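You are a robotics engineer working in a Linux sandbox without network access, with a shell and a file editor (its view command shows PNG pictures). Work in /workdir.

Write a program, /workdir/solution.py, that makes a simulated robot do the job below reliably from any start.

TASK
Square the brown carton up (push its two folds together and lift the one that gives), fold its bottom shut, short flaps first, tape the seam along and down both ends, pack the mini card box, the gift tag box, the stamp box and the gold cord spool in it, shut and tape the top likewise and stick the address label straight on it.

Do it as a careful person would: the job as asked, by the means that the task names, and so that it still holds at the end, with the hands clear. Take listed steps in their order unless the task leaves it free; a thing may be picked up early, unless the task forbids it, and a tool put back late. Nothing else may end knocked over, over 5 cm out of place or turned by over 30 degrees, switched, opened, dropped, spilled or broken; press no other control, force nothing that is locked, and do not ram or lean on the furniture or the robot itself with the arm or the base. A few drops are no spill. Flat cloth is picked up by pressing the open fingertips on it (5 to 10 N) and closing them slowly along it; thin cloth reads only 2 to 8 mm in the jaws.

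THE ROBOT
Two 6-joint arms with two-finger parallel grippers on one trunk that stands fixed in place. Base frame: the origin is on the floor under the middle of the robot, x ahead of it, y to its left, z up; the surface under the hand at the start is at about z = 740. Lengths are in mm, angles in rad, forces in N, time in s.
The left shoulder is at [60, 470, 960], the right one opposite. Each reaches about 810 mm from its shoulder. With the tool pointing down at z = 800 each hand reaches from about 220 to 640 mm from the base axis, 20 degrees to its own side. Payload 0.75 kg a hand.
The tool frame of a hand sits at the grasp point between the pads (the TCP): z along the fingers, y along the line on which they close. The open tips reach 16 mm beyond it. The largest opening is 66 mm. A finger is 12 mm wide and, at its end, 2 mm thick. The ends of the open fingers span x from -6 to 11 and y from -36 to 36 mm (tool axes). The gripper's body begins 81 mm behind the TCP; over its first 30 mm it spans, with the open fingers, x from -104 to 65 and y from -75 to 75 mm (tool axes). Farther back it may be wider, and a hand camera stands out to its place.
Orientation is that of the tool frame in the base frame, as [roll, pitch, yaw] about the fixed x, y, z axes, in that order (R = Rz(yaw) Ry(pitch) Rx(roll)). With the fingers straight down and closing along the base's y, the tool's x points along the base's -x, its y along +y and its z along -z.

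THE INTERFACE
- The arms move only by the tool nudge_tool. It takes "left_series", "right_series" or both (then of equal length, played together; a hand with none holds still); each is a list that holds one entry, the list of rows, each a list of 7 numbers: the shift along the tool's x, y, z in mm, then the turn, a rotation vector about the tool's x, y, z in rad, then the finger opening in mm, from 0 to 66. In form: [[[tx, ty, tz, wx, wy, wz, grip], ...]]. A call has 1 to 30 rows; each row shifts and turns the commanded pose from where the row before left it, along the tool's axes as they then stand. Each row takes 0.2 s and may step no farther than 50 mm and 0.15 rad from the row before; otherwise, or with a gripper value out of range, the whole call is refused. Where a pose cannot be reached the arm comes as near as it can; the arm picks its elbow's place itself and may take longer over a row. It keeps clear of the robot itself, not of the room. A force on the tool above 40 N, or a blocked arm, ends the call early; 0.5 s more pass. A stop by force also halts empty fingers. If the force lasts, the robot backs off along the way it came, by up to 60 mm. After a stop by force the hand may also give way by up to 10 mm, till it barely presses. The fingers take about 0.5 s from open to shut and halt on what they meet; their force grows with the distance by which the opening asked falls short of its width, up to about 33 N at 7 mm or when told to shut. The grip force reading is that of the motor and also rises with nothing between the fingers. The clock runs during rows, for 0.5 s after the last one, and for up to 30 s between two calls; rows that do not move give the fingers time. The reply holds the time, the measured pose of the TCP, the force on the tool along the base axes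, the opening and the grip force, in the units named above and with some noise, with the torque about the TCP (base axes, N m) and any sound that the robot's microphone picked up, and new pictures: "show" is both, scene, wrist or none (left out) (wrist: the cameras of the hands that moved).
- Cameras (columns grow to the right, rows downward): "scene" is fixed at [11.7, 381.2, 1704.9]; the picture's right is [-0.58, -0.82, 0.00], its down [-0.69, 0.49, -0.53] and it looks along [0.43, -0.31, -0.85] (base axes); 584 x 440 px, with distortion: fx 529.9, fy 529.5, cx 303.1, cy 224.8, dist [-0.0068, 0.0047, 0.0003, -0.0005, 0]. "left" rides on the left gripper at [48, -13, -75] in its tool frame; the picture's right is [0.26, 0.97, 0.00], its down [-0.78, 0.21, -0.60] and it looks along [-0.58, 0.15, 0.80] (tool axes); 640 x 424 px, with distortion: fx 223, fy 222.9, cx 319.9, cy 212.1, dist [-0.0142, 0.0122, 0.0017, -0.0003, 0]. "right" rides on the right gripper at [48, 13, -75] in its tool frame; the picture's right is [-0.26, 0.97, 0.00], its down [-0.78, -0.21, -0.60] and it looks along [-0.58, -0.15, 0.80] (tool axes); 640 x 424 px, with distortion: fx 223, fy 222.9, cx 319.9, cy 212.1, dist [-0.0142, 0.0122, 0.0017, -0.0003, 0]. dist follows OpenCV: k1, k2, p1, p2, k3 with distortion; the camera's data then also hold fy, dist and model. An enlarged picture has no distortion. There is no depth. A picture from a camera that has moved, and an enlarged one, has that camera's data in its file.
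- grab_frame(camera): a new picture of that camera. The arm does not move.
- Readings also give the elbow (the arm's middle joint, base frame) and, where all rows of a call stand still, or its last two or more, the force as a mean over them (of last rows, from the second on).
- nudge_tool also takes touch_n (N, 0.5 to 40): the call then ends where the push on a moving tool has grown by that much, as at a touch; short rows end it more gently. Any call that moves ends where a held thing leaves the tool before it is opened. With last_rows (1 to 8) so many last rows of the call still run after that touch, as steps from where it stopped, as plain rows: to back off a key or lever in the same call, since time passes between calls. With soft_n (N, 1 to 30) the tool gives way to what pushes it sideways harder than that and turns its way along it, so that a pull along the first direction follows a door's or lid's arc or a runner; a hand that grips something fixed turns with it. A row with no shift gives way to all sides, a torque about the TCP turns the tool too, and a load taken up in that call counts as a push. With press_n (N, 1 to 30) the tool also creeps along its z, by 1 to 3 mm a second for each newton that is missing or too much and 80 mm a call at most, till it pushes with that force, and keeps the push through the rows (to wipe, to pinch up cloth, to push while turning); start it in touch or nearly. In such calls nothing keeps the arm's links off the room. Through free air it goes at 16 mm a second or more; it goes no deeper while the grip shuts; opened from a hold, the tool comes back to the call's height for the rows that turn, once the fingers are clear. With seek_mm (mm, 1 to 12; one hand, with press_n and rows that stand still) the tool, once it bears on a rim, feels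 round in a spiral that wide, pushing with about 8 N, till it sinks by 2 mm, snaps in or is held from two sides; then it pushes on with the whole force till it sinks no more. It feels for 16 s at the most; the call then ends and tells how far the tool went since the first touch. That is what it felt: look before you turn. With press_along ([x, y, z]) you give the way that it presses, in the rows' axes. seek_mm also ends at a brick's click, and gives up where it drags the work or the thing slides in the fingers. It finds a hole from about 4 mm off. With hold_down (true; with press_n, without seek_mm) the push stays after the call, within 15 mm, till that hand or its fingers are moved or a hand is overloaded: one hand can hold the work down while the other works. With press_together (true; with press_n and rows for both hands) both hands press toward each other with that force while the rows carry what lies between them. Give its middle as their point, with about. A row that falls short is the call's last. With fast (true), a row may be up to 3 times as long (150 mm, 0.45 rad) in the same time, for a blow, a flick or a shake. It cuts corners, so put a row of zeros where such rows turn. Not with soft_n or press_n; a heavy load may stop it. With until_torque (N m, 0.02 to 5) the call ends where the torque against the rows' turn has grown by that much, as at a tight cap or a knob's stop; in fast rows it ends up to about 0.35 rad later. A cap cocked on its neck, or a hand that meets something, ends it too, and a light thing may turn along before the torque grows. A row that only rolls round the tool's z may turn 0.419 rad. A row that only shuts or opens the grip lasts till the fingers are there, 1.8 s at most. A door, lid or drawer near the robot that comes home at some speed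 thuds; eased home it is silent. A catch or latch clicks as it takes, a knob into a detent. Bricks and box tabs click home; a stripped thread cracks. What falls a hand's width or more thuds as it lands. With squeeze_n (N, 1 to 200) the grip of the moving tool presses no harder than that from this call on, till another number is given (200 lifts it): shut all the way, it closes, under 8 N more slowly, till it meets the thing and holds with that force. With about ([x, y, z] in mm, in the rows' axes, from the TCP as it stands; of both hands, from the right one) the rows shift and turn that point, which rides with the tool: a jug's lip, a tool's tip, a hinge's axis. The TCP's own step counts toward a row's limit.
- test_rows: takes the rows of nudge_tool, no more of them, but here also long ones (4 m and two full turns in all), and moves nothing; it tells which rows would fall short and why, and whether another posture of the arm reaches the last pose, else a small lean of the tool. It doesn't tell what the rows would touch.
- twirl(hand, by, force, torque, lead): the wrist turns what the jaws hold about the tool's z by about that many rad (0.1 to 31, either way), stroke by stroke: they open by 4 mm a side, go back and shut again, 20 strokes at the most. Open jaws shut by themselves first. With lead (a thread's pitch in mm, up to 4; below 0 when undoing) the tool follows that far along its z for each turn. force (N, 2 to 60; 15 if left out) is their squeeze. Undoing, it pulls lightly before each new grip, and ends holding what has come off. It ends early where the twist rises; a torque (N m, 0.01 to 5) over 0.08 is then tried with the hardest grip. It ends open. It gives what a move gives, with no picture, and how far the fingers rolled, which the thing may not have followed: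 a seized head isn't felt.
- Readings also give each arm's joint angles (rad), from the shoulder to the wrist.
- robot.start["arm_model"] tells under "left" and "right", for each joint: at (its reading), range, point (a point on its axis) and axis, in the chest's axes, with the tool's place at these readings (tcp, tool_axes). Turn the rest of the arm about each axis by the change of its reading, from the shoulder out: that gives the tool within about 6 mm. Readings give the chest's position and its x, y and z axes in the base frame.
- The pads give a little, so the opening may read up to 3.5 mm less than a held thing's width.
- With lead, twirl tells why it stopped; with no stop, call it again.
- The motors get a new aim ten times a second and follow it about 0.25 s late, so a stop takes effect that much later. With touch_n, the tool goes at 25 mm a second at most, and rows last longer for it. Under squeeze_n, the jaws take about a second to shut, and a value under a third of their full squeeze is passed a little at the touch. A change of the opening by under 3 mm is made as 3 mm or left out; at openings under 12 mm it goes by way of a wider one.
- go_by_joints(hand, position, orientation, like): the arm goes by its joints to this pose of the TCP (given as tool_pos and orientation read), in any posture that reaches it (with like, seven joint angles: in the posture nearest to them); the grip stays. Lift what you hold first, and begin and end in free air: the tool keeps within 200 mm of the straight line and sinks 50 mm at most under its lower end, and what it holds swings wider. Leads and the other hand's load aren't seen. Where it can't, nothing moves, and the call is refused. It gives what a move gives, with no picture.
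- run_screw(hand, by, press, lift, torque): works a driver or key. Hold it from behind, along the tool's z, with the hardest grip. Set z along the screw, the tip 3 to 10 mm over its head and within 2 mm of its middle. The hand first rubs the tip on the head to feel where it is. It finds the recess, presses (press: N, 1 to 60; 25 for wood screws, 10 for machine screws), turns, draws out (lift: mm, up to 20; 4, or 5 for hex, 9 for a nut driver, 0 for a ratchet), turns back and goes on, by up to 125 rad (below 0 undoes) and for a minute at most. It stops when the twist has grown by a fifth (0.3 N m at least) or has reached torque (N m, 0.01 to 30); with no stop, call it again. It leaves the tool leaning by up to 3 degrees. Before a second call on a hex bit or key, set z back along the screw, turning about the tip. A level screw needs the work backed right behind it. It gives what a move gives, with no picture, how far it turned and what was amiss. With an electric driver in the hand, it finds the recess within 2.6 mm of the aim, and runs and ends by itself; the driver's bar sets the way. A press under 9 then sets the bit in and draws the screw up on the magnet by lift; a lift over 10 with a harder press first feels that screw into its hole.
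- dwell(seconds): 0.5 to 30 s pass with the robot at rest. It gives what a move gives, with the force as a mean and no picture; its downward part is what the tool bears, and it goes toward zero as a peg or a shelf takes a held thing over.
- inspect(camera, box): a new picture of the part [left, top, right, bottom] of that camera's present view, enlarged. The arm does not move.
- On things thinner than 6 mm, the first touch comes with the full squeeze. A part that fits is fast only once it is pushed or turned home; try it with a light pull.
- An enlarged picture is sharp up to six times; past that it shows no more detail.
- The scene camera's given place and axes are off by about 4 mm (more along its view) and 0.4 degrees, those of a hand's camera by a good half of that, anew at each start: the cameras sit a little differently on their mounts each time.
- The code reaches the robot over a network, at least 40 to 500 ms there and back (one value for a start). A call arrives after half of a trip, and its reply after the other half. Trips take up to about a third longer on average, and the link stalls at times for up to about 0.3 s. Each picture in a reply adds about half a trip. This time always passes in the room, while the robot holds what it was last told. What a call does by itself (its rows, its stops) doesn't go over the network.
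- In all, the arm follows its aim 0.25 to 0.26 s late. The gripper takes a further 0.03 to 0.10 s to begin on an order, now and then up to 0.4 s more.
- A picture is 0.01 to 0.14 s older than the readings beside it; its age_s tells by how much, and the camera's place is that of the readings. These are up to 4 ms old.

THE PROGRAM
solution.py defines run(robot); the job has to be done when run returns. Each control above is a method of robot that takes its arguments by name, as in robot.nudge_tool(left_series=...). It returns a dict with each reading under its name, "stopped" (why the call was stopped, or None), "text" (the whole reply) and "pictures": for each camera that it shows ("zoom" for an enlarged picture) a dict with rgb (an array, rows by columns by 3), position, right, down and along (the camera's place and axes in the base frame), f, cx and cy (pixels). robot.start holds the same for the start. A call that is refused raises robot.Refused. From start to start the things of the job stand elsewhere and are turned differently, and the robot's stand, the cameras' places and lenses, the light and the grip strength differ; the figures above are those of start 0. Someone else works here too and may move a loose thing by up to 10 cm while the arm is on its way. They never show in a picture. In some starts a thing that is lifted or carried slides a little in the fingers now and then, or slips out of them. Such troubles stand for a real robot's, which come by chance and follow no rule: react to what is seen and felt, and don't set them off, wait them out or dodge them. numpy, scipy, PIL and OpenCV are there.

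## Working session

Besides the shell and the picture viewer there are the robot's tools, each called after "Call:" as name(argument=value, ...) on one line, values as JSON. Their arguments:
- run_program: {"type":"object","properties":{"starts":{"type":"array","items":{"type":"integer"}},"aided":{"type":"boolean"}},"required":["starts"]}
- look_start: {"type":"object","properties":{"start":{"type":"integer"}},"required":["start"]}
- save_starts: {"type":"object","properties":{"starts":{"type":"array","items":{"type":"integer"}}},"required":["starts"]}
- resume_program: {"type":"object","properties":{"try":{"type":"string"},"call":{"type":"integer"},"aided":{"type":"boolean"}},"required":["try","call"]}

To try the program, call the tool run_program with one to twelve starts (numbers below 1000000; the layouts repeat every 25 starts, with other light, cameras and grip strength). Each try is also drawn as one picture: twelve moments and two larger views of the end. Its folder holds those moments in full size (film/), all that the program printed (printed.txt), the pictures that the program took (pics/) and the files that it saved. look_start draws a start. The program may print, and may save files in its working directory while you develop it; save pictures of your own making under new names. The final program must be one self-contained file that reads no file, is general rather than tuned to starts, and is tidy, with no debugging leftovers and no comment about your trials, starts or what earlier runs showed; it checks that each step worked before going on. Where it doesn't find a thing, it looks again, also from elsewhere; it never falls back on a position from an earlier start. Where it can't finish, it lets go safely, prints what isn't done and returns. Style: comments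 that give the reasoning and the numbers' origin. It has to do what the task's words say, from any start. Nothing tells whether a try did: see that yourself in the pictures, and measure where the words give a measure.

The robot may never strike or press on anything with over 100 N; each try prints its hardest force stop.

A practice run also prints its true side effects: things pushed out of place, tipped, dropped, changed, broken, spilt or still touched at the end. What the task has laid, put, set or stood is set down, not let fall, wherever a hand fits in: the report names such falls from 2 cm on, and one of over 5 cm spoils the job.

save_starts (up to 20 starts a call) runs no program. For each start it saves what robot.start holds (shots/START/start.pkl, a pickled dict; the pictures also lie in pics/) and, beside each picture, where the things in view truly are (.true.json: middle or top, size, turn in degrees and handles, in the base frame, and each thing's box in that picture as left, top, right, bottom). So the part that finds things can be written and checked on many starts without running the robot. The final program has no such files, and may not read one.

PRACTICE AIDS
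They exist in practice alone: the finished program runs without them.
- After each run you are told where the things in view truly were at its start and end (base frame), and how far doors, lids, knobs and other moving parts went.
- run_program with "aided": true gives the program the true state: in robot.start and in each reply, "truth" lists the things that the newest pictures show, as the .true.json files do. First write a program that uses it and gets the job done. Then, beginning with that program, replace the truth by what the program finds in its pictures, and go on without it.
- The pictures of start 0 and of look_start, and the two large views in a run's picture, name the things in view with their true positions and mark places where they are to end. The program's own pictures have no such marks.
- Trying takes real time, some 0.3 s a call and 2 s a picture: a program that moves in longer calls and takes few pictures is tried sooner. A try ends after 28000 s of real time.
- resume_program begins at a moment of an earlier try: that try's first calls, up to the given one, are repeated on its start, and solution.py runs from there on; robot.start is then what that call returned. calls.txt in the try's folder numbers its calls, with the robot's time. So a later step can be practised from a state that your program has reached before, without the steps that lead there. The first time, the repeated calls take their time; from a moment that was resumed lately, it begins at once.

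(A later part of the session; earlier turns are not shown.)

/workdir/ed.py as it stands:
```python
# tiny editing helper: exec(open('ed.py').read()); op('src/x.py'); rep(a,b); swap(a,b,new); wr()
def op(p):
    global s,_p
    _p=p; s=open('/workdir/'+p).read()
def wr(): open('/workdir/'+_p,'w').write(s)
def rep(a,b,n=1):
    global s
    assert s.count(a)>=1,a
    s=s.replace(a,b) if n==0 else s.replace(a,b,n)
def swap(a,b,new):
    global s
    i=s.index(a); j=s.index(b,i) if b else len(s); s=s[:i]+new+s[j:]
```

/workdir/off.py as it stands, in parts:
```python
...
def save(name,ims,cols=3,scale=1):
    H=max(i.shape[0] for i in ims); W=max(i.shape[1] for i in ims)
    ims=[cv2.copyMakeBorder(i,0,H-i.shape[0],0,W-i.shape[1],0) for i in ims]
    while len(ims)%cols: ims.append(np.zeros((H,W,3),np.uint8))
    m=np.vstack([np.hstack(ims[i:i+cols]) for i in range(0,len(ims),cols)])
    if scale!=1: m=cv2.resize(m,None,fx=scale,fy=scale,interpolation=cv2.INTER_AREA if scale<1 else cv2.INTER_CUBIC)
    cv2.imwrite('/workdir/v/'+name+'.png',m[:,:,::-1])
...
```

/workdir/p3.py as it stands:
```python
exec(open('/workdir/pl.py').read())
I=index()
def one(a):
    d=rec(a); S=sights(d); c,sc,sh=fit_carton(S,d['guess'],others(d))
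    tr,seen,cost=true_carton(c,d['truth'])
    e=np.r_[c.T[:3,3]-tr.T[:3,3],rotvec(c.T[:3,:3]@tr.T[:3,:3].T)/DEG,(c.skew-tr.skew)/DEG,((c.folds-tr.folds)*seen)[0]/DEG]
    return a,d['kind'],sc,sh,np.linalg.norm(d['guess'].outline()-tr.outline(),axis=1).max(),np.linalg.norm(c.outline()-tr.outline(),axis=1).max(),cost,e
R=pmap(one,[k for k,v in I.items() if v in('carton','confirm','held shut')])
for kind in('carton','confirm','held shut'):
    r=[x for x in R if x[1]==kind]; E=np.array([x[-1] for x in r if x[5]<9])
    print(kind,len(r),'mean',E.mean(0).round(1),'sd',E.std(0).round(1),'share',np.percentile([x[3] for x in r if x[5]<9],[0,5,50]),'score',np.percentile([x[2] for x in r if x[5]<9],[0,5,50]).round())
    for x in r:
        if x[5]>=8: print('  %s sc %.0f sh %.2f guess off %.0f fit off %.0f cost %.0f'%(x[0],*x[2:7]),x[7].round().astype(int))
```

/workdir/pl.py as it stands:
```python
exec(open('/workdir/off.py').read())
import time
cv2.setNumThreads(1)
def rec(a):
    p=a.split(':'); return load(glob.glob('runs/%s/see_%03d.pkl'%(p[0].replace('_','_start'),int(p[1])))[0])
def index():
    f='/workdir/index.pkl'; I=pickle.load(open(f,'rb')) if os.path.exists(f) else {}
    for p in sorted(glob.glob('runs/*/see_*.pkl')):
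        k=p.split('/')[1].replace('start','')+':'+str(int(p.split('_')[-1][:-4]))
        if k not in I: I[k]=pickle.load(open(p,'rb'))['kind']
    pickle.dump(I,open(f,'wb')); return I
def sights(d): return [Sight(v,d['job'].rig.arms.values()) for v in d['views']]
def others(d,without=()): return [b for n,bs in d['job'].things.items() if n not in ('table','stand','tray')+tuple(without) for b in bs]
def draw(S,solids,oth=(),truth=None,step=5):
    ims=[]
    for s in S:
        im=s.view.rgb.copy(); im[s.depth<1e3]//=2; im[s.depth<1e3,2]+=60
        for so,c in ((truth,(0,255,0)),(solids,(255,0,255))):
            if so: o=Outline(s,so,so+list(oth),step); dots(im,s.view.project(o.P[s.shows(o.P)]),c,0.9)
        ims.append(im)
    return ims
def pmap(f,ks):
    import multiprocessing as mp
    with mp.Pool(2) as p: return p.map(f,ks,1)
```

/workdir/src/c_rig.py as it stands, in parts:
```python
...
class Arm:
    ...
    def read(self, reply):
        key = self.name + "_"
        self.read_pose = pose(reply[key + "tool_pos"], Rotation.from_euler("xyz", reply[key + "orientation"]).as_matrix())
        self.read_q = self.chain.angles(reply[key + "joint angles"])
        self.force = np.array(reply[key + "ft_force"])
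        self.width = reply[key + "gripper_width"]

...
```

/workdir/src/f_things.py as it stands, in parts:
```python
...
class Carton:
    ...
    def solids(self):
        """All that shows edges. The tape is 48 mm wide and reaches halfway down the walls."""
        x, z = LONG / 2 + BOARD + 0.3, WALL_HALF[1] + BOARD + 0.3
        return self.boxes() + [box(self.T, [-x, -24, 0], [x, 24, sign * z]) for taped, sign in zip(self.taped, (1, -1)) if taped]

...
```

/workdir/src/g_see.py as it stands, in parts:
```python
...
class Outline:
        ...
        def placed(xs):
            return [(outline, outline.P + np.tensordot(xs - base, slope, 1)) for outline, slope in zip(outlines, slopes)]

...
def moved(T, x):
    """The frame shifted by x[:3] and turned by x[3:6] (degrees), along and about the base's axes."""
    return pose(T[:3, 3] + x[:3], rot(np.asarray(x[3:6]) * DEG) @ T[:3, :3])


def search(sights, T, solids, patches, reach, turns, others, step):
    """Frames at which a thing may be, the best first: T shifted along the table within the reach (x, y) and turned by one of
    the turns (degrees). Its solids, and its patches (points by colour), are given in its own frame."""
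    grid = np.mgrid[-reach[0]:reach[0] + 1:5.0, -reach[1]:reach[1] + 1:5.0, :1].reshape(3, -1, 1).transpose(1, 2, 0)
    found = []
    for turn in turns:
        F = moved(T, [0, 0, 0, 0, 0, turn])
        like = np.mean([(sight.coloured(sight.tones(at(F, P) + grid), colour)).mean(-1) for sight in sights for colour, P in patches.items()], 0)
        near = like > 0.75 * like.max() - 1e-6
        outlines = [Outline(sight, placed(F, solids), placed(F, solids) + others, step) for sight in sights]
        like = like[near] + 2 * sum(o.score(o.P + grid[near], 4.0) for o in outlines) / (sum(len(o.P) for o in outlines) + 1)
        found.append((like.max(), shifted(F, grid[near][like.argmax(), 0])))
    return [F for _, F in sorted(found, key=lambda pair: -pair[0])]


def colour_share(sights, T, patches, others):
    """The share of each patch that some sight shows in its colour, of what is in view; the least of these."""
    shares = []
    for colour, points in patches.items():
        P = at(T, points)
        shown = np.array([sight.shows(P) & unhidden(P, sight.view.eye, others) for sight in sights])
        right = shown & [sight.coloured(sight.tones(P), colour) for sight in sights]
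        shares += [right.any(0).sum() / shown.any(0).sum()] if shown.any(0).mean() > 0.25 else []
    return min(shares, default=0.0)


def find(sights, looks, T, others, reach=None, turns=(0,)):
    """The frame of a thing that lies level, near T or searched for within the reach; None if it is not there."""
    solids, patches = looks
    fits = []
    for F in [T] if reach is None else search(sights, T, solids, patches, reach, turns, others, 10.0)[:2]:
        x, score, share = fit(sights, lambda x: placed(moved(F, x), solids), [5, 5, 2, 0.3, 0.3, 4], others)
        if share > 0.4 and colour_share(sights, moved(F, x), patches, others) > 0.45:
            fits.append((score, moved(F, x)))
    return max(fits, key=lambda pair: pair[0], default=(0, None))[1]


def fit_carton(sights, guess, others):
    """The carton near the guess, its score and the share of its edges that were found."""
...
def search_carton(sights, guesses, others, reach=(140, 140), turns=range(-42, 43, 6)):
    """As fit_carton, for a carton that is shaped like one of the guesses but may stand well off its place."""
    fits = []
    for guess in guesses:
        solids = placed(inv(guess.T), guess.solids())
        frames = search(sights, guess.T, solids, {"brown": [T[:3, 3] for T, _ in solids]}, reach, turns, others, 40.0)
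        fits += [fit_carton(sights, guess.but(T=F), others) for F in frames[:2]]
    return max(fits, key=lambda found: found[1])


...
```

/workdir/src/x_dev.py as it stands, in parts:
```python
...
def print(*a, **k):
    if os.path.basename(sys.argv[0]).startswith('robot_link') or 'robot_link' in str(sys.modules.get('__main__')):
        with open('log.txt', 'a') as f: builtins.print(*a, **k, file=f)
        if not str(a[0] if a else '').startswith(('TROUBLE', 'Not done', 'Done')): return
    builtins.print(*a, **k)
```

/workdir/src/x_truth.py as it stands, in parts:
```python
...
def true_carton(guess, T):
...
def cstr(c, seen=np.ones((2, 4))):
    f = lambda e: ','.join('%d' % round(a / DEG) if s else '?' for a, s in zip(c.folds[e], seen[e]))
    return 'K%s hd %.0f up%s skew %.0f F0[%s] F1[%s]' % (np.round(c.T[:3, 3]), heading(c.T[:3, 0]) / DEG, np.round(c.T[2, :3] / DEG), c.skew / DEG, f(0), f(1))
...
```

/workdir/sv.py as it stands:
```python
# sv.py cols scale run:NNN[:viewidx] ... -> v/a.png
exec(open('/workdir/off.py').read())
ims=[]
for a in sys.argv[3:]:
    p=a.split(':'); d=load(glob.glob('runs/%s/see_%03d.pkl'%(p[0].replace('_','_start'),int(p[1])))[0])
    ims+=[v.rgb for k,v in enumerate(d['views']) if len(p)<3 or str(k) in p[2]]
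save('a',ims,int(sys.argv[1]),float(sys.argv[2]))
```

```bash
cd /workdir && cat > /tmp/e.py <<'EOF'
exec(open('/workdir/ed.py').read())
op('src/g_see.py')
rep("def search(sights, T, solids, patches, reach, turns, others, step):","def search(sights, T, solids, patches, reach, turns, step):")
rep("placed(F, solids), placed(F, solids) + others, step)","placed(F, solids), placed(F, solids), step)")
rep("reach, turns, others, 10.0)","reach, turns, 10.0)")
rep("reach, turns, others, 40.0)","reach, turns, 40.0)")
rep("of what is in view; the least of these.","of what is in view; the mean of these.")
rep("return min(shares, default=0.0)","return np.mean(shares or 0.0)")
rep("if share > 0.4 and colour_share(sights, moved(F, x), patches, others) > 0.45:","if share > max(0.45, 1.1 - colour_share(sights, moved(F, x), patches, others)):")
wr()
EOF
python3 /tmp/e.py; cat p5.py; sed -i 's/d=rec(a); S=sights(d); c,sc,sh=fit_carton(S,d\[.guess.\],others(d))/d=rec(a); S=sights(d); g=d["guess"]; g=g.but(taped=bool(d["kind"]!="held shut" and g.folds[0,1]>1.5)); c,sc,sh=fit_carton(S,g,others(d))/' p3.py; export OMP_NUM_THREADS=1; time python3 p3.py; cat src/d_cal.py | sed -n 1,200p | grep -n "def \|return\|Trouble"
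```

```text
exec(open('/workdir/pl.py').read())
I=index()
def gun(G,d):
    R=G@pose(GUN_ROLL); c=np.array([d[0],d[1],0])
    return [cylinder(R,53.5+d[2],-24+d[3],24),cylinder(R,36+d[4],20,25+d[5]),cylinder(R,14+d[6],20,28+d[7]),cylinder(G@pose(c),11.8+d[8],-25+d[9],25+d[10]),
            box(G,[-300+d[11],20+d[12],-18+d[13]],[-164+d[14],42+d[15],16+d[16]])]
fr=lambda t:pose([*t['centre'][:2],TABLE],rz(t['yaw']*DEG))
ims=[]
for k,v in I.items():
    if v=='gun':
        d=rec(k); n=[j for j in I if j.split(':')[0]==k.split(':')[0] and I[j]=='gun near' and 0<int(j.split(':')[1])-int(k.split(':')[1])<30]
        S=sights(d)+(sights(rec(n[0])) if n else []); G=fr(d['truth']['red tape gun'])@pose([142,-48.5,30]); oth=d['job'].carton.boxes()
        x,sc,sh=fit(S,lambda x:gun(moved(G,x),x[6:]),[6,6,2,.2,.2,2]+[2]*17,oth,step=6)
        print(k,'%.0f %.2f'%(sc,sh),x[[0,1,2,5]].round(1),x[6:].round(1))
        if k=='072_31:199': ims+=draw(S,gun(moved(G,x),x[6:]),oth)
    if v=='held gun':
        d=rec(k); job=d['job']; job.rig.robot=type('R',(),dict(fresh=d['truth'],t=0))
        import io,contextlib
        with contextlib.redirect_stdout(io.StringIO()): gfix(job)
        G=job.rig.right.now@inv(job.grip); S=sights(d); oth=job.carton.boxes()
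        f=lambda x:gun(G@moved(pose(GUN_MIDDLE),x)@pose(-GUN_MIDDLE),x[6:])
        x,sc,sh=fit(S,f,[4,4,4,1,1,1]+[2]*17,oth,step=6)
        print(k,'%.0f %.2f'%(sc,sh),x[:6].round(1),x[6:].round(1))
        if k=='072_31:236': ims+=draw(S,f(x),oth)
    if v=='label':
        T=rec(k)['truth']; print('feeder in label',at(inv(fr(T['address label'])),T['label feeder']['centre']),T['label feeder']['size'],T['label feeder']['yaw']-T['address label']['yaw'],T.get('shirt basket'))
save('a',ims,3,0.8)
carton 158 mean [-1.3  0.   0.8  0.  -0.1 -0.1  0.   0.1 -0.3 -0.1  0.2] sd [2.5 2.  1.7 0.2 0.2 0.3 0.2 0.4 0.5 0.6 0.4] share [0.51 0.57 0.72] score [254. 319. 513.]
  057_0:48 sc 447 sh 0.67 guess off 10 fit off 9 cost 1 [-5 -4 -1  0  0 -1  0  0 -1  0  0]
  057_0:70 sc -114 sh 0.13 guess off 201 fit off 194 cost 1 [ -1   9  63  -6  -2   8  87 -11   8  -3   1]
  060_0:37 sc 403 sh 0.63 guess off 2 fit off 8 cost 2 [-5 -2 -1  0  0 -1  0  0  0  0  0]
  060_0:48 sc 443 sh 0.67 guess off 9 fit off 9 cost 1 [-6 -4 -1  0  0  0  0  0 -1  0  0]
  060_0:70 sc 513 sh 0.72 guess off 19 fit off 9 cost 2 [-5 -4 -1  0  0 -1  0  0  0  1  0]
  060_0:147 sc 621 sh 0.76 guess off 7 fit off 10 cost 1 [-5 -3 -2  0  0 -1  0  1  0  0  0]
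  060_0:159 sc -13 sh 0.22 guess off 90 fit off 83 cost 1 [32 43 -3  1 -1 -1  2  1 52 -1 25]
  060_4:70 sc -129 sh 0.08 guess off 259 fit off 272 cost 2 [ 67 -18  80   0   0 -43  91  -1  -1   0   0]
  061_0:147 sc 637 sh 0.77 guess off 6 fit off 9 cost 2 [-5 -3 -1  0  0 -1  0  1  0  0  0]
  061_0:169 sc -8 sh 0.22 guess off 90 fit off 84 cost 2 [32 45 -3  1 -1 -1  2  0 55 -2 24]
  062_0:37 sc 415 sh 0.64 guess off 2 fit off 8 cost 2 [-5 -2  0  0  0 -1  0  0  0  0  0]
  062_0:48 sc 434 sh 0.64 guess off 10 fit off 9 cost 1 [-6 -4 -1  0  0 -1  0  0  0  0  0]
  062_0:70 sc 525 sh 0.73 guess off 16 fit off 9 cost 2 [-5 -4  0  0  0 -1  0  0  0  1  0]
  062_0:149 sc 637 sh 0.76 guess off 11 fit off 8 cost 2 [-5 -3 -1  0  0 -1  0  1  1  0  0]
  062_0:172 sc 566 sh 0.80 guess off 7 fit off 9 cost 1 [-5 -3 -1  0  0 -1  0  0  1  0  0]
  062_0:244 sc 512 sh 0.77 guess off 12 fit off 9 cost 2 [-5 -3 -1  0  0 -1  0  0  0  0  0]
  062_0:256 sc 402 sh 0.72 guess off 5 fit off 10 cost 2 [-7 -4 -1  0  0 -1  1  1  0  0  1]
  062_4:70 sc -116 sh 0.09 guess off 469 fit off 466 cost 2 [  73 -211  -46   38   84   37   -2   -1    0    0   -1]
  063_0:37 sc 401 sh 0.63 guess off 2 fit off 9 cost 2 [-5 -3 -1  0  0 -1  0  0  0  0  0]
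  063_0:48 sc 430 sh 0.64 guess off 9 fit off 10 cost 1 [-5 -4 -1  0  0 -1  0  0 -1  0  0]
  063_0:70 sc 555 sh 0.75 guess off 17 fit off 8 cost 2 [-4 -4 -1  0  0 -1  0  1  0  1  0]
  063_0:115 sc 677 sh 0.76 guess off 17 fit off 8 cost 2 [-5 -4 -2  0  0 -1  0  0 -1  0  1]
  063_0:148 sc 616 sh 0.75 guess off 10 fit off 8 cost 2 [-5 -3 -1  0  0 -1  0  1  1  0  0]
  063_0:171 sc 570 sh 0.81 guess off 5 fit off 10 cost 1 [-5 -3 -1  0  0 -1  0  0  1  0  0]
  063_0:239 sc 519 sh 0.78 guess off 14 fit off 10 cost 2 [-5 -3 -2  0  0 -1  0  0  0  0  0]
  063_0:251 sc 397 sh 0.72 guess off 4 fit off 10 cost 2 [-7 -4 -1  0  0 -1  0  1  0  0  0]
  063_4:70 sc -160 sh 0.04 guess off 319 fit off 308 cost 1 [  11 -149    2   -1    0  -53   14   -1   -1   -1    0]
  065_31:71 sc -116 sh 0.09 guess off 235 fit off 231 cost 2 [115 -87 -38   5 -20 -19  11   2   4   0   0]
  065_31:84 sc -13 sh 0.22 guess off 92 fit off 83 cost 3 [ 1  4 16  0 20 -8  0 -5  3  0  2]
  065_31:137 sc 148 sh 0.34 guess off 111 fit off 68 cost 2 [ -2 -34  -3   0  -3  -1  25  10  -3  -6   2]
  065_33:71 sc -147 sh 0.07 guess off 322 fit off 325 cost 1 [ 111 -163    8   -1    0  -34   24    0   -4    1    0]
  065_33:117 sc 470 sh 0.65 guess off 111 fit off 128 cost 2 [ -5   0   4   0   0   0   0 110   0   0   0]
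  065_33:137 sc 42 sh 0.27 guess off 111 fit off 102 cost 2 [-10 -43   2   0   0  -2  34  81  -1  -2   0]
  065_46:71 sc -141 sh 0.10 guess off 278 fit off 277 cost 2 [  62 -165    0   -4    0  -34    2    2    3    4    0]
  065_46:84 sc -94 sh 0.15 guess off 110 fit off 119 cost 2 [-101    6    0    0   -1   -2    0    2   -2   -1  -10]
  065_47:71 sc -125 sh 0.11 guess off 461 fit off 466 cost 2 [ 166 -111 -157   19   70  -43  -29    1    0    0   -1]
  069_47:85 sc 40 sh 0.26 guess off 180 fit off 166 cost 2 [-163    1    1    0    0    0    6    8    0    4    0]
  071_47:101 sc -99 sh 0.15 guess off 122 fit off 115 cost 3 [-104    4    3    0    0   -5    5   -2    0    1    5]
  072_31:566 sc 218 sh 0.55 guess off 55 fit off 51 cost 1 [ 0  0  0 -1  0  0  0  0 37  1 37]
  072_47:570 sc 268 sh 0.59 guess off 51 fit off 50 cost 1 [-1  1  1 -1  0  0  0  0 37  1 37]
confirm 158 mean [-1.4 -0.2  0.8 -0.1 -0.  -0.1 -0.1  0.1 -0.1  0.   0. ] sd [2.5 1.7 1.4 0.2 0.3 0.3 0.4 0.8 0.7 0.8 0.6] share [0.47 0.6  0.74] score [ 55.  79. 259.]
  057_0:40 sc 70 sh 0.58 guess off 0 fit off 8 cost 2 [-6 -2  0  0  0 -1  0  0  0  0  0]
  057_0:52 sc 220 sh 0.80 guess off 0 fit off 9 cost 1 [-5 -3  0  0  0 -1  0  0  0  0  0]
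  060_0:52 sc 274 sh 0.86 guess off 0 fit off 9 cost 1 [-6 -3  0  0  0 -1  0  0  0  0  0]
  060_0:99 sc 280 sh 0.79 guess off 0 fit off 11 cost 2 [-5 -2 -2  0  0 -1  0  1 -1  0 -4]
  060_0:118 sc 248 sh 0.76 guess off 0 fit off 8 cost 2 [-6 -2 -1  0  1  0  0  0  0  0  0]
  060_0:150 sc 193 sh 0.80 guess off 1 fit off 8 cost 1 [-5 -3  0  0  1 -1  0  1  1  0 -1]
  060_0:165 sc 262 sh 0.76 guess off 0 fit off 8 cost 1 [-5 -1  0  0  0 -1  0  1  0  0 -1]
  062_0:99 sc 288 sh 0.81 guess off 0 fit off 11 cost 2 [-5 -1 -1  0  0 -1  0  1  0  0 -4]
  062_0:163 sc 169 sh 0.77 guess off 11 fit off 10 cost 1 [-7 -3 -1  0  1  0  0  0  1 -2  0]
  062_0:259 sc 101 sh 0.48 guess off 18 fit off 11 cost 2 [-6 -3 -2  0  1 -1  1  2 -2  2 -1]
  063_0:40 sc 65 sh 0.53 guess off 0 fit off 9 cost 2 [-6 -3  0  0  0 -1  0  0  0  0  0]
  063_0:52 sc 285 sh 0.85 guess off 0 fit off 9 cost 1 [-5 -3  0  0  0 -1  0  0  0  0  0]
  063_0:98 sc 305 sh 0.83 guess off 0 fit off 10 cost 2 [-4 -2 -2  0  0 -1  0  1 -1  0 -4]
  063_0:118 sc 257 sh 0.76 guess off 0 fit off 8 cost 2 [-6 -2 -1  0  0  0  0  0  0 -1  0]
  063_0:162 sc 153 sh 0.83 guess off 7 fit off 10 cost 1 [-6 -5 -1  0  1  0 -1  0  1  0  0]
  063_0:255 sc 182 sh 0.62 guess off 0 fit off 10 cost 2 [-7 -4 -1  0  0 -1  0  0  0  1  0]
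  063_4:73 sc 306 sh 0.68 guess off 2 fit off 9 cost 1 [ 6  0 -1  1 -1  0 -1  1 -3 -2 -2]
  065_31:163 sc 11 sh 0.26 guess off 104 fit off 113 cost 3 [ 20 -56  -2   0   1   1  13   4  -4   1  88]
  065_33:120 sc 215 sh 0.70 guess off 0 fit off 8 cost 2 [-4  1  2  0  0  0  0  0  0  2 -2]
  065_33:164 sc 77 sh 0.50 guess off 102 fit off 134 cost 2 [ 19 -40  -9   0   0   0  24  -5  99   1  93]
  072_31:281 sc 223 sh 0.69 guess off 1 fit off 18 cost 2 [-1  2  2  0  0  0  0  1  0 13  0]
  072_47:117 sc 408 sh 0.81 guess off 1 fit off 9 cost 2 [-3  1  3  0  0  0  0 -1  3  0  0]
  072_47:187 sc 137 sh 0.78 guess off 6 fit off 9 cost 3 [-1  0  1  0  0  0  0  0  0  1  0]
  072_47:423 sc 314 sh 0.76 guess off 4 fit off 11 cost 2 [-2  1  3  0  0  0  0  0  4  0  0]
held shut 8 mean [-0.1 -0.1  0.2  0.  -0.  -0.1 -0.1 -2.4  0.4 -1.1 -0.8] sd [2.5 1.4 1.  0.3 0.1 0.3 0.2 1.7 0.1 0.6 0.6] share [0.71 0.73 0.83] score [252. 252. 282.]
  062_0:186 sc 289 sh 0.81 guess off 5 fit off 10 cost 2 [-4 -1 -2  0  0  0  0  0  0 -1 -1]
  063_0:187 sc 282 sh 0.79 guess off 4 fit off 8 cost 1 [-5 -2 -1  1  0  0  0 -1  1 -1 -2]
  072_31:212 sc 427 sh 0.81 guess off 5 fit off 143 cost 1 [   0    1    0    0    0    0    0    1    0 -125    0]
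  072_47:212 sc 369 sh 0.78 guess off 5 fit off 9 cost 2 [-1  4  3  0  0  0  0 -4  0 -2  0]
15:def gaze(arm, eye, target, row, roll):
19:    return pose(eye - R @ arm.camera[:3, 3], R)
22:def find_leaflet(view):
32:        return np.array([800.0, 0.0, LEAFLET_MIDDLE_Z])
33:    return np.median(P, 0)
36:def leaflet_tracks(views, middle):
51:    def link(a, b):
53:            return None, []
57:        return (H, keys[a][0][i[good.ravel() > 0]]) if H is not None and good.sum() >= 15 else (None, [])
59:    def detail(image):
62:        return np.clip(128 + 200 * (cv2.GaussianBlur(image, (0, 0), 1.0) - wide) / (wide + 25), 0, 255).astype(np.uint8)
70:        raise Trouble("the cameras found too little in common to calibrate the arms")
88:    return np.unique(tracks[:, 0], return_inverse=True)[1], tracks[:, 1].astype(int), tracks[:, 2:]
91:def adjust(rig, views, angles, tracks):
92:    """Bundle adjustment: sets joint offsets and camera mounts, and returns the corners and the rays' miss (mm)."""
104:    def misses(x):
121:        return np.einsum("nij,nj->ni", across, points[corner] - eye), points
136:    return points, np.median(miss)
139:def calibrate(rig):
163:            raise Trouble("the %s arm could not be calibrated" % h)
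164:    return points
real	3m27.526s
user	6m42.719s
sys	0m7.041s
```

```bash
cd /workdir && cat > p8.py <<'EOF'
exec(open('/workdir/pl.py').read())
ims=[]
for a in sys.argv[2:]:
    d=rec(a); S=sights(d); g=d.get('guess') or d['job'].carton
    c,sc,sh=(d['seen'],0,0) if sys.argv[1]=='seen' else fit_carton(S,g,others(d)) if sys.argv[1]=='fit' else search_carton(S,[g],others(d))
    print(a,d['kind'],'%.0f %.2f'%(sc,sh),'\n guess',cstr(g),'\n fit  ',cstr(c))
    if d.get('truth'): tr,seen,cost=true_carton(c,d['truth']); print(' true ',cstr(tr,seen),fit_carton(S,tr,others(d))[1:])
    ims+=draw(S,c.solids(),others(d))+[S[0].view.rgb*0]*(3-len(S))
save('a',ims,3,0.66)
EOF
python3 p8.py fit 065_33:117 072_31:281
```

```text
065_33:117 carton 470 0.65 
 guess K[406.  -1. 871.] hd -89 up[ 0.  0. 57.] skew 73 F0[0,-1,88,1] F1[0,0,0,1] 
 fit   K[404. -26. 876.] hd -89 up[ 0. -0. 57.] skew 93 F0[110,-1,3,1] F1[0,0,0,1]
 true  K[409. -27. 871.] hd -89 up[-0. -0. 57.] skew 93 F0[0,-1,3,1] F1[0,?,-1,?] (np.float64(496.79672185501846), np.float64(0.678143509814664))
072_31:281 confirm 223 0.69 
 guess K[503.  39. 823.] hd -89 up[ 0. 57.  0.] skew 92 F0[1,1,0,0] F1[91,90,90,90] 
 fit   K[502.  41. 825.] hd -89 up[-0. 57. -0.] skew 92 F0[2,1,13,1] F1[91,90,90,90]
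 true  K[503.  39. 823.] hd -89 up[ 0. 57.  0.] skew 92 F0[1,1,0,1] F1[?,90,90,?] (np.float64(223.16273323857166), np.float64(0.6934921361974355))
```

View /workdir/v/a.png

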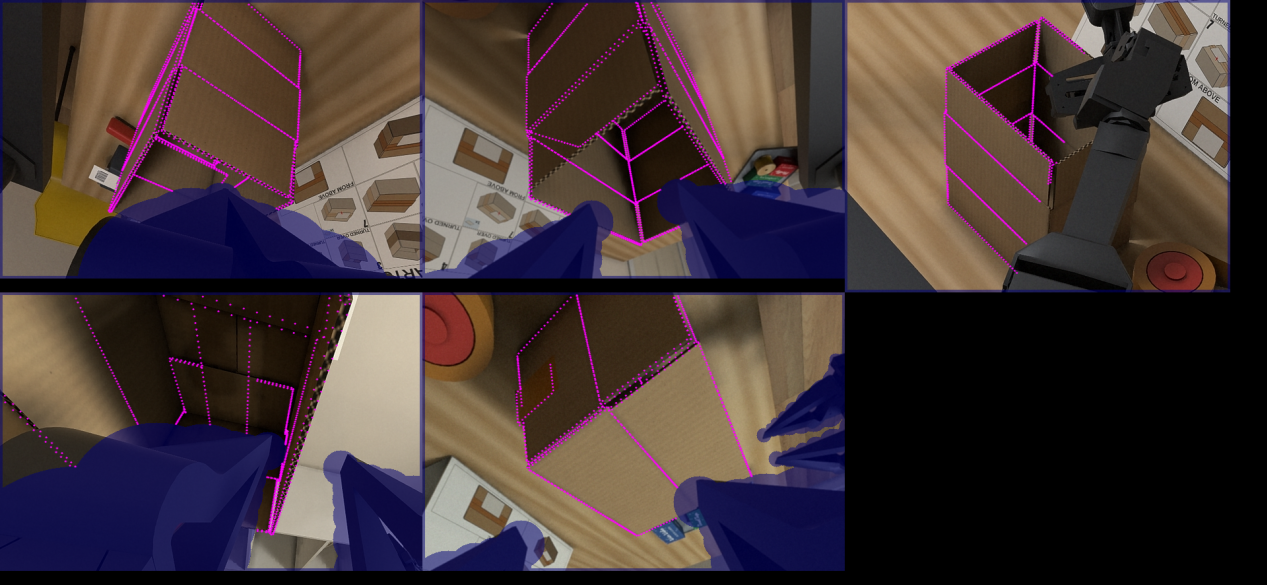

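```bash
cd /workdir && grep -h "^ *done\|^ *down\|^ *pulled\|  label " runs/063*/log.txt runs/072*/log.txt | cut -c1-170; grep -h "^carton\|^creased\|^first\|^held" runs/072_start47/log.txt | sed 's/up\[[^]]*\]//; s/F1\[[^]]*\]//' | cut -c1-120; python3 sv.py 2 1 072_31:588 063_4:577:02
```

```text
   down [  28.33 -119.28    2.2 ]
   down [  27.3  -114.86    3.22]
   label 4.84 (46,30,60,1)
    down 553 (array([  9., -44.,  11.]), -126.0, 7, [844.0, 870.0]) ([465.0, 96.0, 792.0], -36.0) l d[-1.  1.  1.] r d[ 2. -1.  3.]
    pulled 559 (array([  5., -44.,  -0.]), -126.0, 1, [844.0, 849.0]) ([465.0, 96.0, 792.0], -36.0) l d[ 5. -6. 18.] r d[ 1. -0.  1.]
    done 573 (array([  5., -44.,  -1.]), -126.0, 0, [844.0, 845.0]) ([464.0, 98.0, 792.0], -36.0) l d[-0.  1.  1.] r d[ 2. -3. -6.]
   down [  22.48 -123.49    3.36]
   label 4.45 (15,38,-45,-1)
    down 590 (array([-10., -38.,  21.]), 58.0, 2, [852.0, 882.0]) ([459.0, 65.0, 792.0], -33.0) l d[-0. -1.  2.] r d[-1.  5.  7.]
    pulled 596 (array([ -2., -38.,  -0.]), 56.0, 0, [844.0, 848.0]) ([459.0, 62.0, 792.0], -33.0) l d[ 2. -3. 15.] r d[-1.  2.  2.]
    done 610 (array([-16., -18.,  27.]), 53.0, 37, [850.0, 897.0]) ([468.0, 89.0, 792.0], -35.0) l d[-0. -0.  3.] r d[-0.  0. -3.]
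   down [  23.82 -123.9     2.95]
   label 4.42 (15,38,-45,-1)
    down 592 (array([ -7., -34.,  22.]), 56.0, 2, [854.0, 883.0]) ([466.0, 54.0, 792.0], -36.0) l d[-2. -1.  1.] r d[-2.  5.  9.]
    pulled 598 (array([  1., -32.,   1.]), 53.0, 5, [844.0, 849.0]) ([466.0, 53.0, 792.0], -36.0) l d[ 3. -3. 16.] r d[-0.  0.  2.]
    done 612 (array([  8., -25.,  27.]), 60.0, 35, [851.0, 896.0]) ([470.0, 71.0, 792.0], -29.0) l d[ 2. -2. -1.] r d[ 2.  0. -0.]
carton [37] K[481 86 747] hd -103  skew 2 F0[0,0,0,0]  off 1
carton [48] K[494 68 747] hd -94  skew 2 F0[0,0,0,0]  off 2
carton [71] K[503 147 824] hd -95  skew 89 F0[2,0,0,?]  off 7
carton [85] K[441 149 871] hd -90  skew 88 F0[2,-1,0,0]  off 8
carton [98] K[398 1 871] hd -90  skew 87 F0[1,-1,0,0]  off 3
held [107] K[400 5 871] hd -88  skew 85 F0[1,-48,0,-47]  |l d[16 8 2] w3 |r d[-16 19 13] w0
carton [114] K[410 0 871] hd -89  skew 85 F0[1,-26,0,-24]  off 18
first [125] K[411 15 871] hd -87  skew 92 F0[108,-26,0,-23]  |l d[-1 1 0] w3 |r d[2 1 8] w0
creased [129] K[411 3 872] hd -91  skew 85 F0[154,-26,0,-24]  |l d[-6 -6 2] w3 |r d[-9 15 11] w0
carton [137] K[405 -2 871] hd -90  skew 88 F0[100,-26,0,-24]  off 20
first [148] K[406 -3 871] hd -91  skew 89 F0[93,-26,106,-24]  |l d[-2 -3 5] w0 |r d[-2 0 -3] w2
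creased [152] K[405 3 871] hd -89  skew 92 F0[93,-26,152,-24]  |l d[-10 -17 12] w0 |r d[-8 10 -1] w2
carton [160] K[402 6 871] hd -89  skew 90 F0[93,-26,91,-24]  off 19
carton [173] K[425 -15 871] hd -35  skew 88 F0[92,-26,91,-24]  off 12
held [182] K[428 -11 871] hd -35  skew 88 F0[92,-25,91,90]  |l d[2 3 -1] w3 |r d[15 12 55] w0
held [191] K[428 -10 871] hd -35  skew 88 F0[92,90,91,90]  |l d[5 -1 25] w0 |r d[15 13 54] w0
carton [196] K[425 -15 871] hd -35  skew 88 F0[92,52,91,53]  off 3
held shut [212] K[423 -18 871] hd -35  skew 88 F0[92,90,91,90]  off 5
carton [266] K[424 -20 871] hd -34  skew 88 F0[92,90,91,90]  off 5
carton [278] K[505 -11 823] hd -89  skew 92 F0[0,2,0,?]  off 3
carton [292] K[440 -11 792] hd -90  skew 92 F0[0,1,0,0]  off 7
carton [305] K[394 48 792] hd -90  skew 92 F0[0,1,0,1]  off 4
held [315] K[400 45 792] hd -91  skew 92 F0[0,-48,0,-46]  |l d[-11 -17 10] w0 |r d[20 -6 4] w3
carton [322] K[405 44 792] hd -92  skew 92 F0[0,-26,0,-24]  off 19
first [431] K[403 44 792] hd -91  skew 92 F0[106,?,0,-23]  |l d[-2 -3 2] w3 |r d[-1 4 8] w0
creased [435] K[402 43 792] hd -94  skew 92 F0[155,?,0,-24]  |l d[-8 -12 5] w3 |r d[-10 20 17] w0
carton [443] K[402 42 792] hd -93  skew 92 F0[93,-25,0,-23]  off 9
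first [454] K[402 41 792] hd -94  skew 92 F0[93,?,105,-23]  |l d[2 0 5] w0 |r d[-3 3 0] w3
carton [462] K[402 41 792] hd -94  skew 92 F0[93,-25,57,-23]  off 2
carton [475] K[421 -14 792] hd -36  skew 92 F0[93,-25,57,-23]  off 7
held [482] K[420 -13 792] hd -36  skew 92 F0[94,-25,110,90]  |l d[18 -10 42] w0 |r d[13 14 49] w0
held [490] K[420 -13 792] hd -36  skew 92 F0[97,90,92,90]  |l d[6 -6 23] w0 |r d[11 15 49] w0
carton [495] K[420 -13 792] hd -36  skew 92 F0[93,52,89,53]  off 2
held shut [510] K[421 -14 792] hd -36  skew 92 F0[93,90,90,90]  off 5
carton [570] K[421 -15 792] hd -35  skew 92 F0[93,53,89,53]  off 51
carton [604] K[421 -15 792] hd -36  skew 92 F0[93,53,89,54]  off 1
carton [616] K[433 -2 792] hd -29  skew 92 F0[93,53,89,54]  off 33
```

View /workdir/v/a.png

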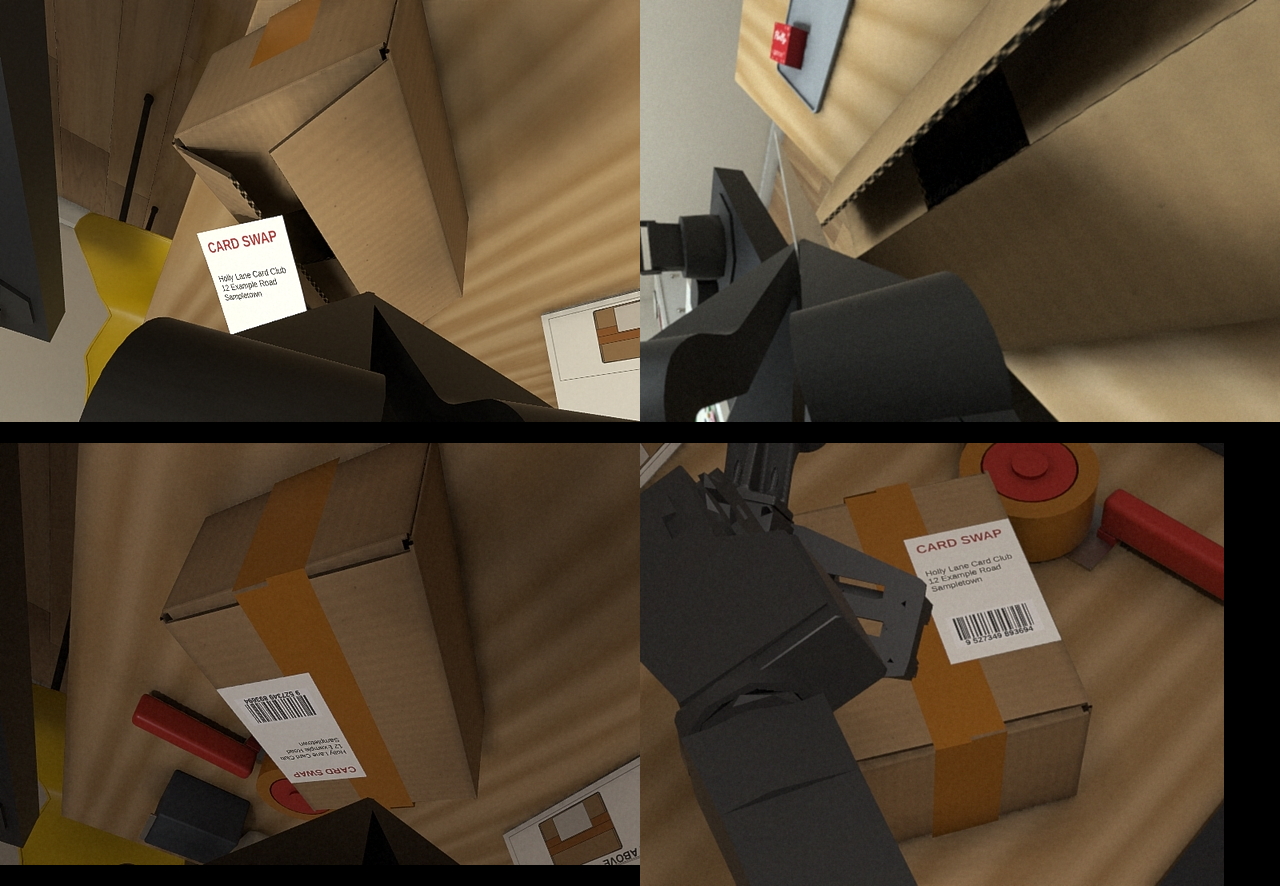

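```bash
cd /workdir && sed -n 1,34p src/d_cal.py; sed -n 91,165p src/d_cal.py; sed -n 1,22p src/a_geom.py; grep -n "def " -A1 src/b_kin.py | grep -v "^--" | cut -c1-170; cat t1.py | head -40
```

```text
# ---------------------------------------------------------------------------
# Calibration. The joint readings are off by constant angles and every camera sits a little off its stated
# place. The leaflet is rich in corners and stands still, so all cameras look at it, the hands from six
# postures each, and the errors are those that make all rays to the same corner meet.
# ---------------------------------------------------------------------------
LEAFLET_MIDDLE_Z = TABLE + 130      # it leans back about 25 degrees behind the work place
LEAFLET_LEAN = 25 * DEG
# Camera place, row of the picture that sees the leaflet (degrees below its middle) and roll of the view,
# for the left hand; the right one mirrors them. They spread all six joint angles widely.
SURVEY = [((320, 450, 1150), -30, -80), ((250, 430, 1240), 10, -70), ((280, 130, 1070), -30, -10),
          ((420, 210, 1240), -30, 10), ((300, 260, 1190), -30, 70), ((410, 370, 1190), -30, 100)]


def gaze(arm, eye, target, row, roll):
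    """Tool pose that puts its camera at `eye` and sees `target` at the given row angle, clear of the fingers."""
    seen = arm.camera[:3, :3] @ unit([-0.03 * arm.chain.side, np.tan(row), 1])
    R = axes(np.asarray(target, float) - eye, x=-Z) @ rz(roll) @ axes(seen, x=X).T
    return pose(eye - R @ arm.camera[:3, 3], R)


def find_leaflet(view):
    """Middle of the dark print on white that stands behind the work place."""
    rgb = view.rgb.astype(np.float32)
    grey = rgb.mean(-1)
    paper = cv2.morphologyEx(rgb, cv2.MORPH_CLOSE, np.ones((5, 5)))
    white = (paper[..., 2] > 0.68 * paper[..., 0]) & (paper.mean(-1) > np.median(grey))
    rows, columns = np.nonzero(white & (grey < 0.85 * paper.mean(-1)))
    P = view.hit(np.c_[columns, rows], LEAFLET_MIDDLE_Z)
    P = P[(P[:, 0] > 600) & (P[:, 0] < 1050) & (np.abs(P[:, 1]) < 400)]
    if len(P) < 30:
        return np.array([800.0, 0.0, LEAFLET_MIDDLE_Z])
    return np.median(P, 0)

def adjust(rig, views, angles, tracks):
    """Bundle adjustment: sets joint offsets and camera mounts, and returns the corners and the rays' miss (mm)."""
    corner, seen_in, pixels = tracks
    local = np.zeros((len(corner), 3))
    for k, view in enumerate(views):
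        local[seen_in == k] = view.rays(pixels[seen_in == k]) @ view.T[:3, :3]
    stated = camera_pose(rig.lenses["scene"])
    # Expected size of each error, from the robot's description; then a small error of each single view,
    # for the arm's flex. A view counts as much as some 20 corners, since its corners err together.
    one_arm = np.r_[np.array([1.5, 1.2, 1.2, 4, 3, 4]) * DEG, [2.0] * 3, [0.25 * DEG] * 3]
    spread = np.r_[one_arm, one_arm, 3, 3, 5, [0.4 * DEG] * 3, np.tile([0.06 * DEG] * 3, len(views))]
    weight = np.sqrt(20 / np.maximum(np.bincount(seen_in), 20))[seen_in] / 0.15

    def misses(x):
        x = x * spread
        cameras = []
        for view, q, wobble in zip(views, angles, x[30:].reshape(-1, 3)):
            if view.name == "scene":
                T = stated @ pose(x[24:27], rot(x[27:30]))
            else:
                arm, e = rig.arms[view.name], x[12 * HANDS.index(view.name):]
                T = arm.chain.forward(q + e[:6]) @ arm.camera @ pose(e[6:9], rot(e[9:12])) @ pose(R=rot(wobble))
            cameras.append(T)
        cameras = np.array(cameras)[seen_in]
        d, eye = np.einsum("nij,nj->ni", cameras[:, :3, :3], local), cameras[:, :3, 3]
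        across = np.eye(3) - d[:, :, None] * d[:, None, :]
        A, b = np.zeros((corner.max() + 1, 3, 3)), np.zeros((corner.max() + 1, 3))
        np.add.at(A, corner, across * trust[:, None, None])
        np.add.at(b, corner, np.einsum("nij,nj->ni", across, eye) * trust[:, None])
        points = np.linalg.solve(A + 1e-9 * np.eye(3), b[..., None])[..., 0]
        return np.einsum("nij,nj->ni", across, points[corner] - eye), points

    x, trust = np.zeros(len(spread)), np.ones(len(corner))
    for _ in range(4):
        x = least_squares(lambda x: np.r_[(misses(x)[0] * (weight * np.sqrt(trust))[:, None]).ravel(), x], x,
                          method="lm", max_nfev=5 * len(x)).x
        miss = np.linalg.norm(misses(x)[0], axis=1)
        trust = 1 / (1 + (miss / (2.5 * np.median(miss))) ** 4)
    points = misses(x)[1]
    x = x * spread
    for k, h in enumerate(HANDS):
        arm, e = rig.arms[h], x[12 * k:]
        arm.aim_q = arm.aim_q + e[:6] - arm.offset
        arm.offset, arm.mount = e[:6], pose(e[6:9], rot(e[9:12]))
    rig.scene_pose = stated @ pose(x[24:27], rot(x[27:30]))
    return points, np.median(miss)


def calibrate(rig):
    """Returns points of the leaflet."""
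    middle = find_leaflet(rig.look("scene"))
    outline = middle + np.array([[s * 65, t * 220, s * 140] for s in (-1, 1) for t in (-1, 1)])
    views, angles = [], []
    for h, arm in rig.arms.items():
        # Rows count from the commanded pose, which the readings do not tell; a move to a given pose fixes it.
        rig.jump(h, arm.q - [0, 0.05, 0, 0, 0, 0])
    for number, (eye, row, roll) in enumerate(SURVEY):
        goals = {}
        for h, arm in rig.arms.items():
            side = arm.chain.side
            T = gaze(arm, np.array(eye) * [1, side, 1], middle, row * DEG, side * roll * DEG)
            goals[h] = [arm.chain.inverse(T, flip=False)]
        rig.play(rig.rows_of(**goals))
        rig.call("dwell", seconds=0.6)      # a picture is older than its readings, so the arms must be at rest
        for h in HANDS + ("scene",) * (number in (0, 2)):
            views.append(rig.look(h, outline, margin=1.0))
            angles.append(rig.arms[h].read_q if h != "scene" else None)
    tracks = leaflet_tracks(views, middle)
    counts = np.bincount(tracks[1], minlength=len(views))
    points, miss = adjust(rig, views, angles, tracks)
    for h in HANDS:
        if sum(n >= 15 for n, view in zip(counts, views) if view.name == h) < 4 or miss > 1.0:
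            raise Trouble("the %s arm could not be calibrated" % h)
    return points

import copy

import cv2
import numpy as np
from scipy import ndimage
from scipy.optimize import least_squares
from scipy.spatial.distance import cdist
from scipy.spatial.transform import Rotation

# ---------------------------------------------------------------------------
# Geometry. A pose is a 4 x 4 matrix in the base frame; lengths are in mm.
# ---------------------------------------------------------------------------
X, Y, Z = np.eye(3)
DEG = np.pi / 180
HANDS = ("left", "right")


class Trouble(Exception):
    """A step that could not be done."""


def unit(v):
9:    def __init__(self, model, chest):
10-        used = [0, 1, 3, 4, 5, 6]
23:    def angles(self, reading):
24-        return np.array(reading)[[0, 1, 3, 4, 5, 6]] * self.sign
26:    def reading(self, q):
27-        return np.insert(q * self.sign, 2, 0.0).tolist()
29:    def links(self, q):
30-        """Elbow, wrist, the six joint axes and the tool's pose."""
40:    def forward(self, q):
41-        return self.links(q)[3]
43:    def jacobian(self, q):
44-        elbow, wrist, a, T = self.links(q)
48:    def inverse(self, T, near=None, flip=None):
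49-        """Angles for a tool pose (elbow up); a pose out of reach gives the stretched arm.
69:    def weight(self, q, load=None):
70-        """Torque of gravity about each joint (N m); load is (kg, point in the tool frame)."""
86:    def room(self, q):
87-        """How far (rad) the angles are from the nearest joint stop or from the stretched arm."""
exec(open('/workdir/fake.py').read())
_N=NOTE
quiet='q' in sys.argv
if quiet:
    WHY=_no
    def NOTE(*a):
        c=[v for v in a if isinstance(v,float)]
        if a[0] in('pick','bend','pack','label','slide') and c and c[0]>3.2: print('  ',*[v for v in a if isinstance(v,str)],'%.1f'%c[0])
for n in [int(a) for a in sys.argv[1:] if a.isdigit()]:
    job=fakejob(n)
    if job is None: continue
    t=_time.time(); print('=====',n)
    for name,step in job.steps():
        t1=_time.time()
        try: step()
        except Trouble as e: print('  TROUBLE in',name,e); break
        except (KeyError,AttributeError) as e: print('  missing',name,repr(e)); break
        if not quiet: print('--',name,'%.1f'%(_time.time()-t1),np.round(job.carton.T[:3,3]))
    print('   t %.1f rows %d pics %d'%(_time.time()-t,job.rig.rows,job.rig.pics))
```

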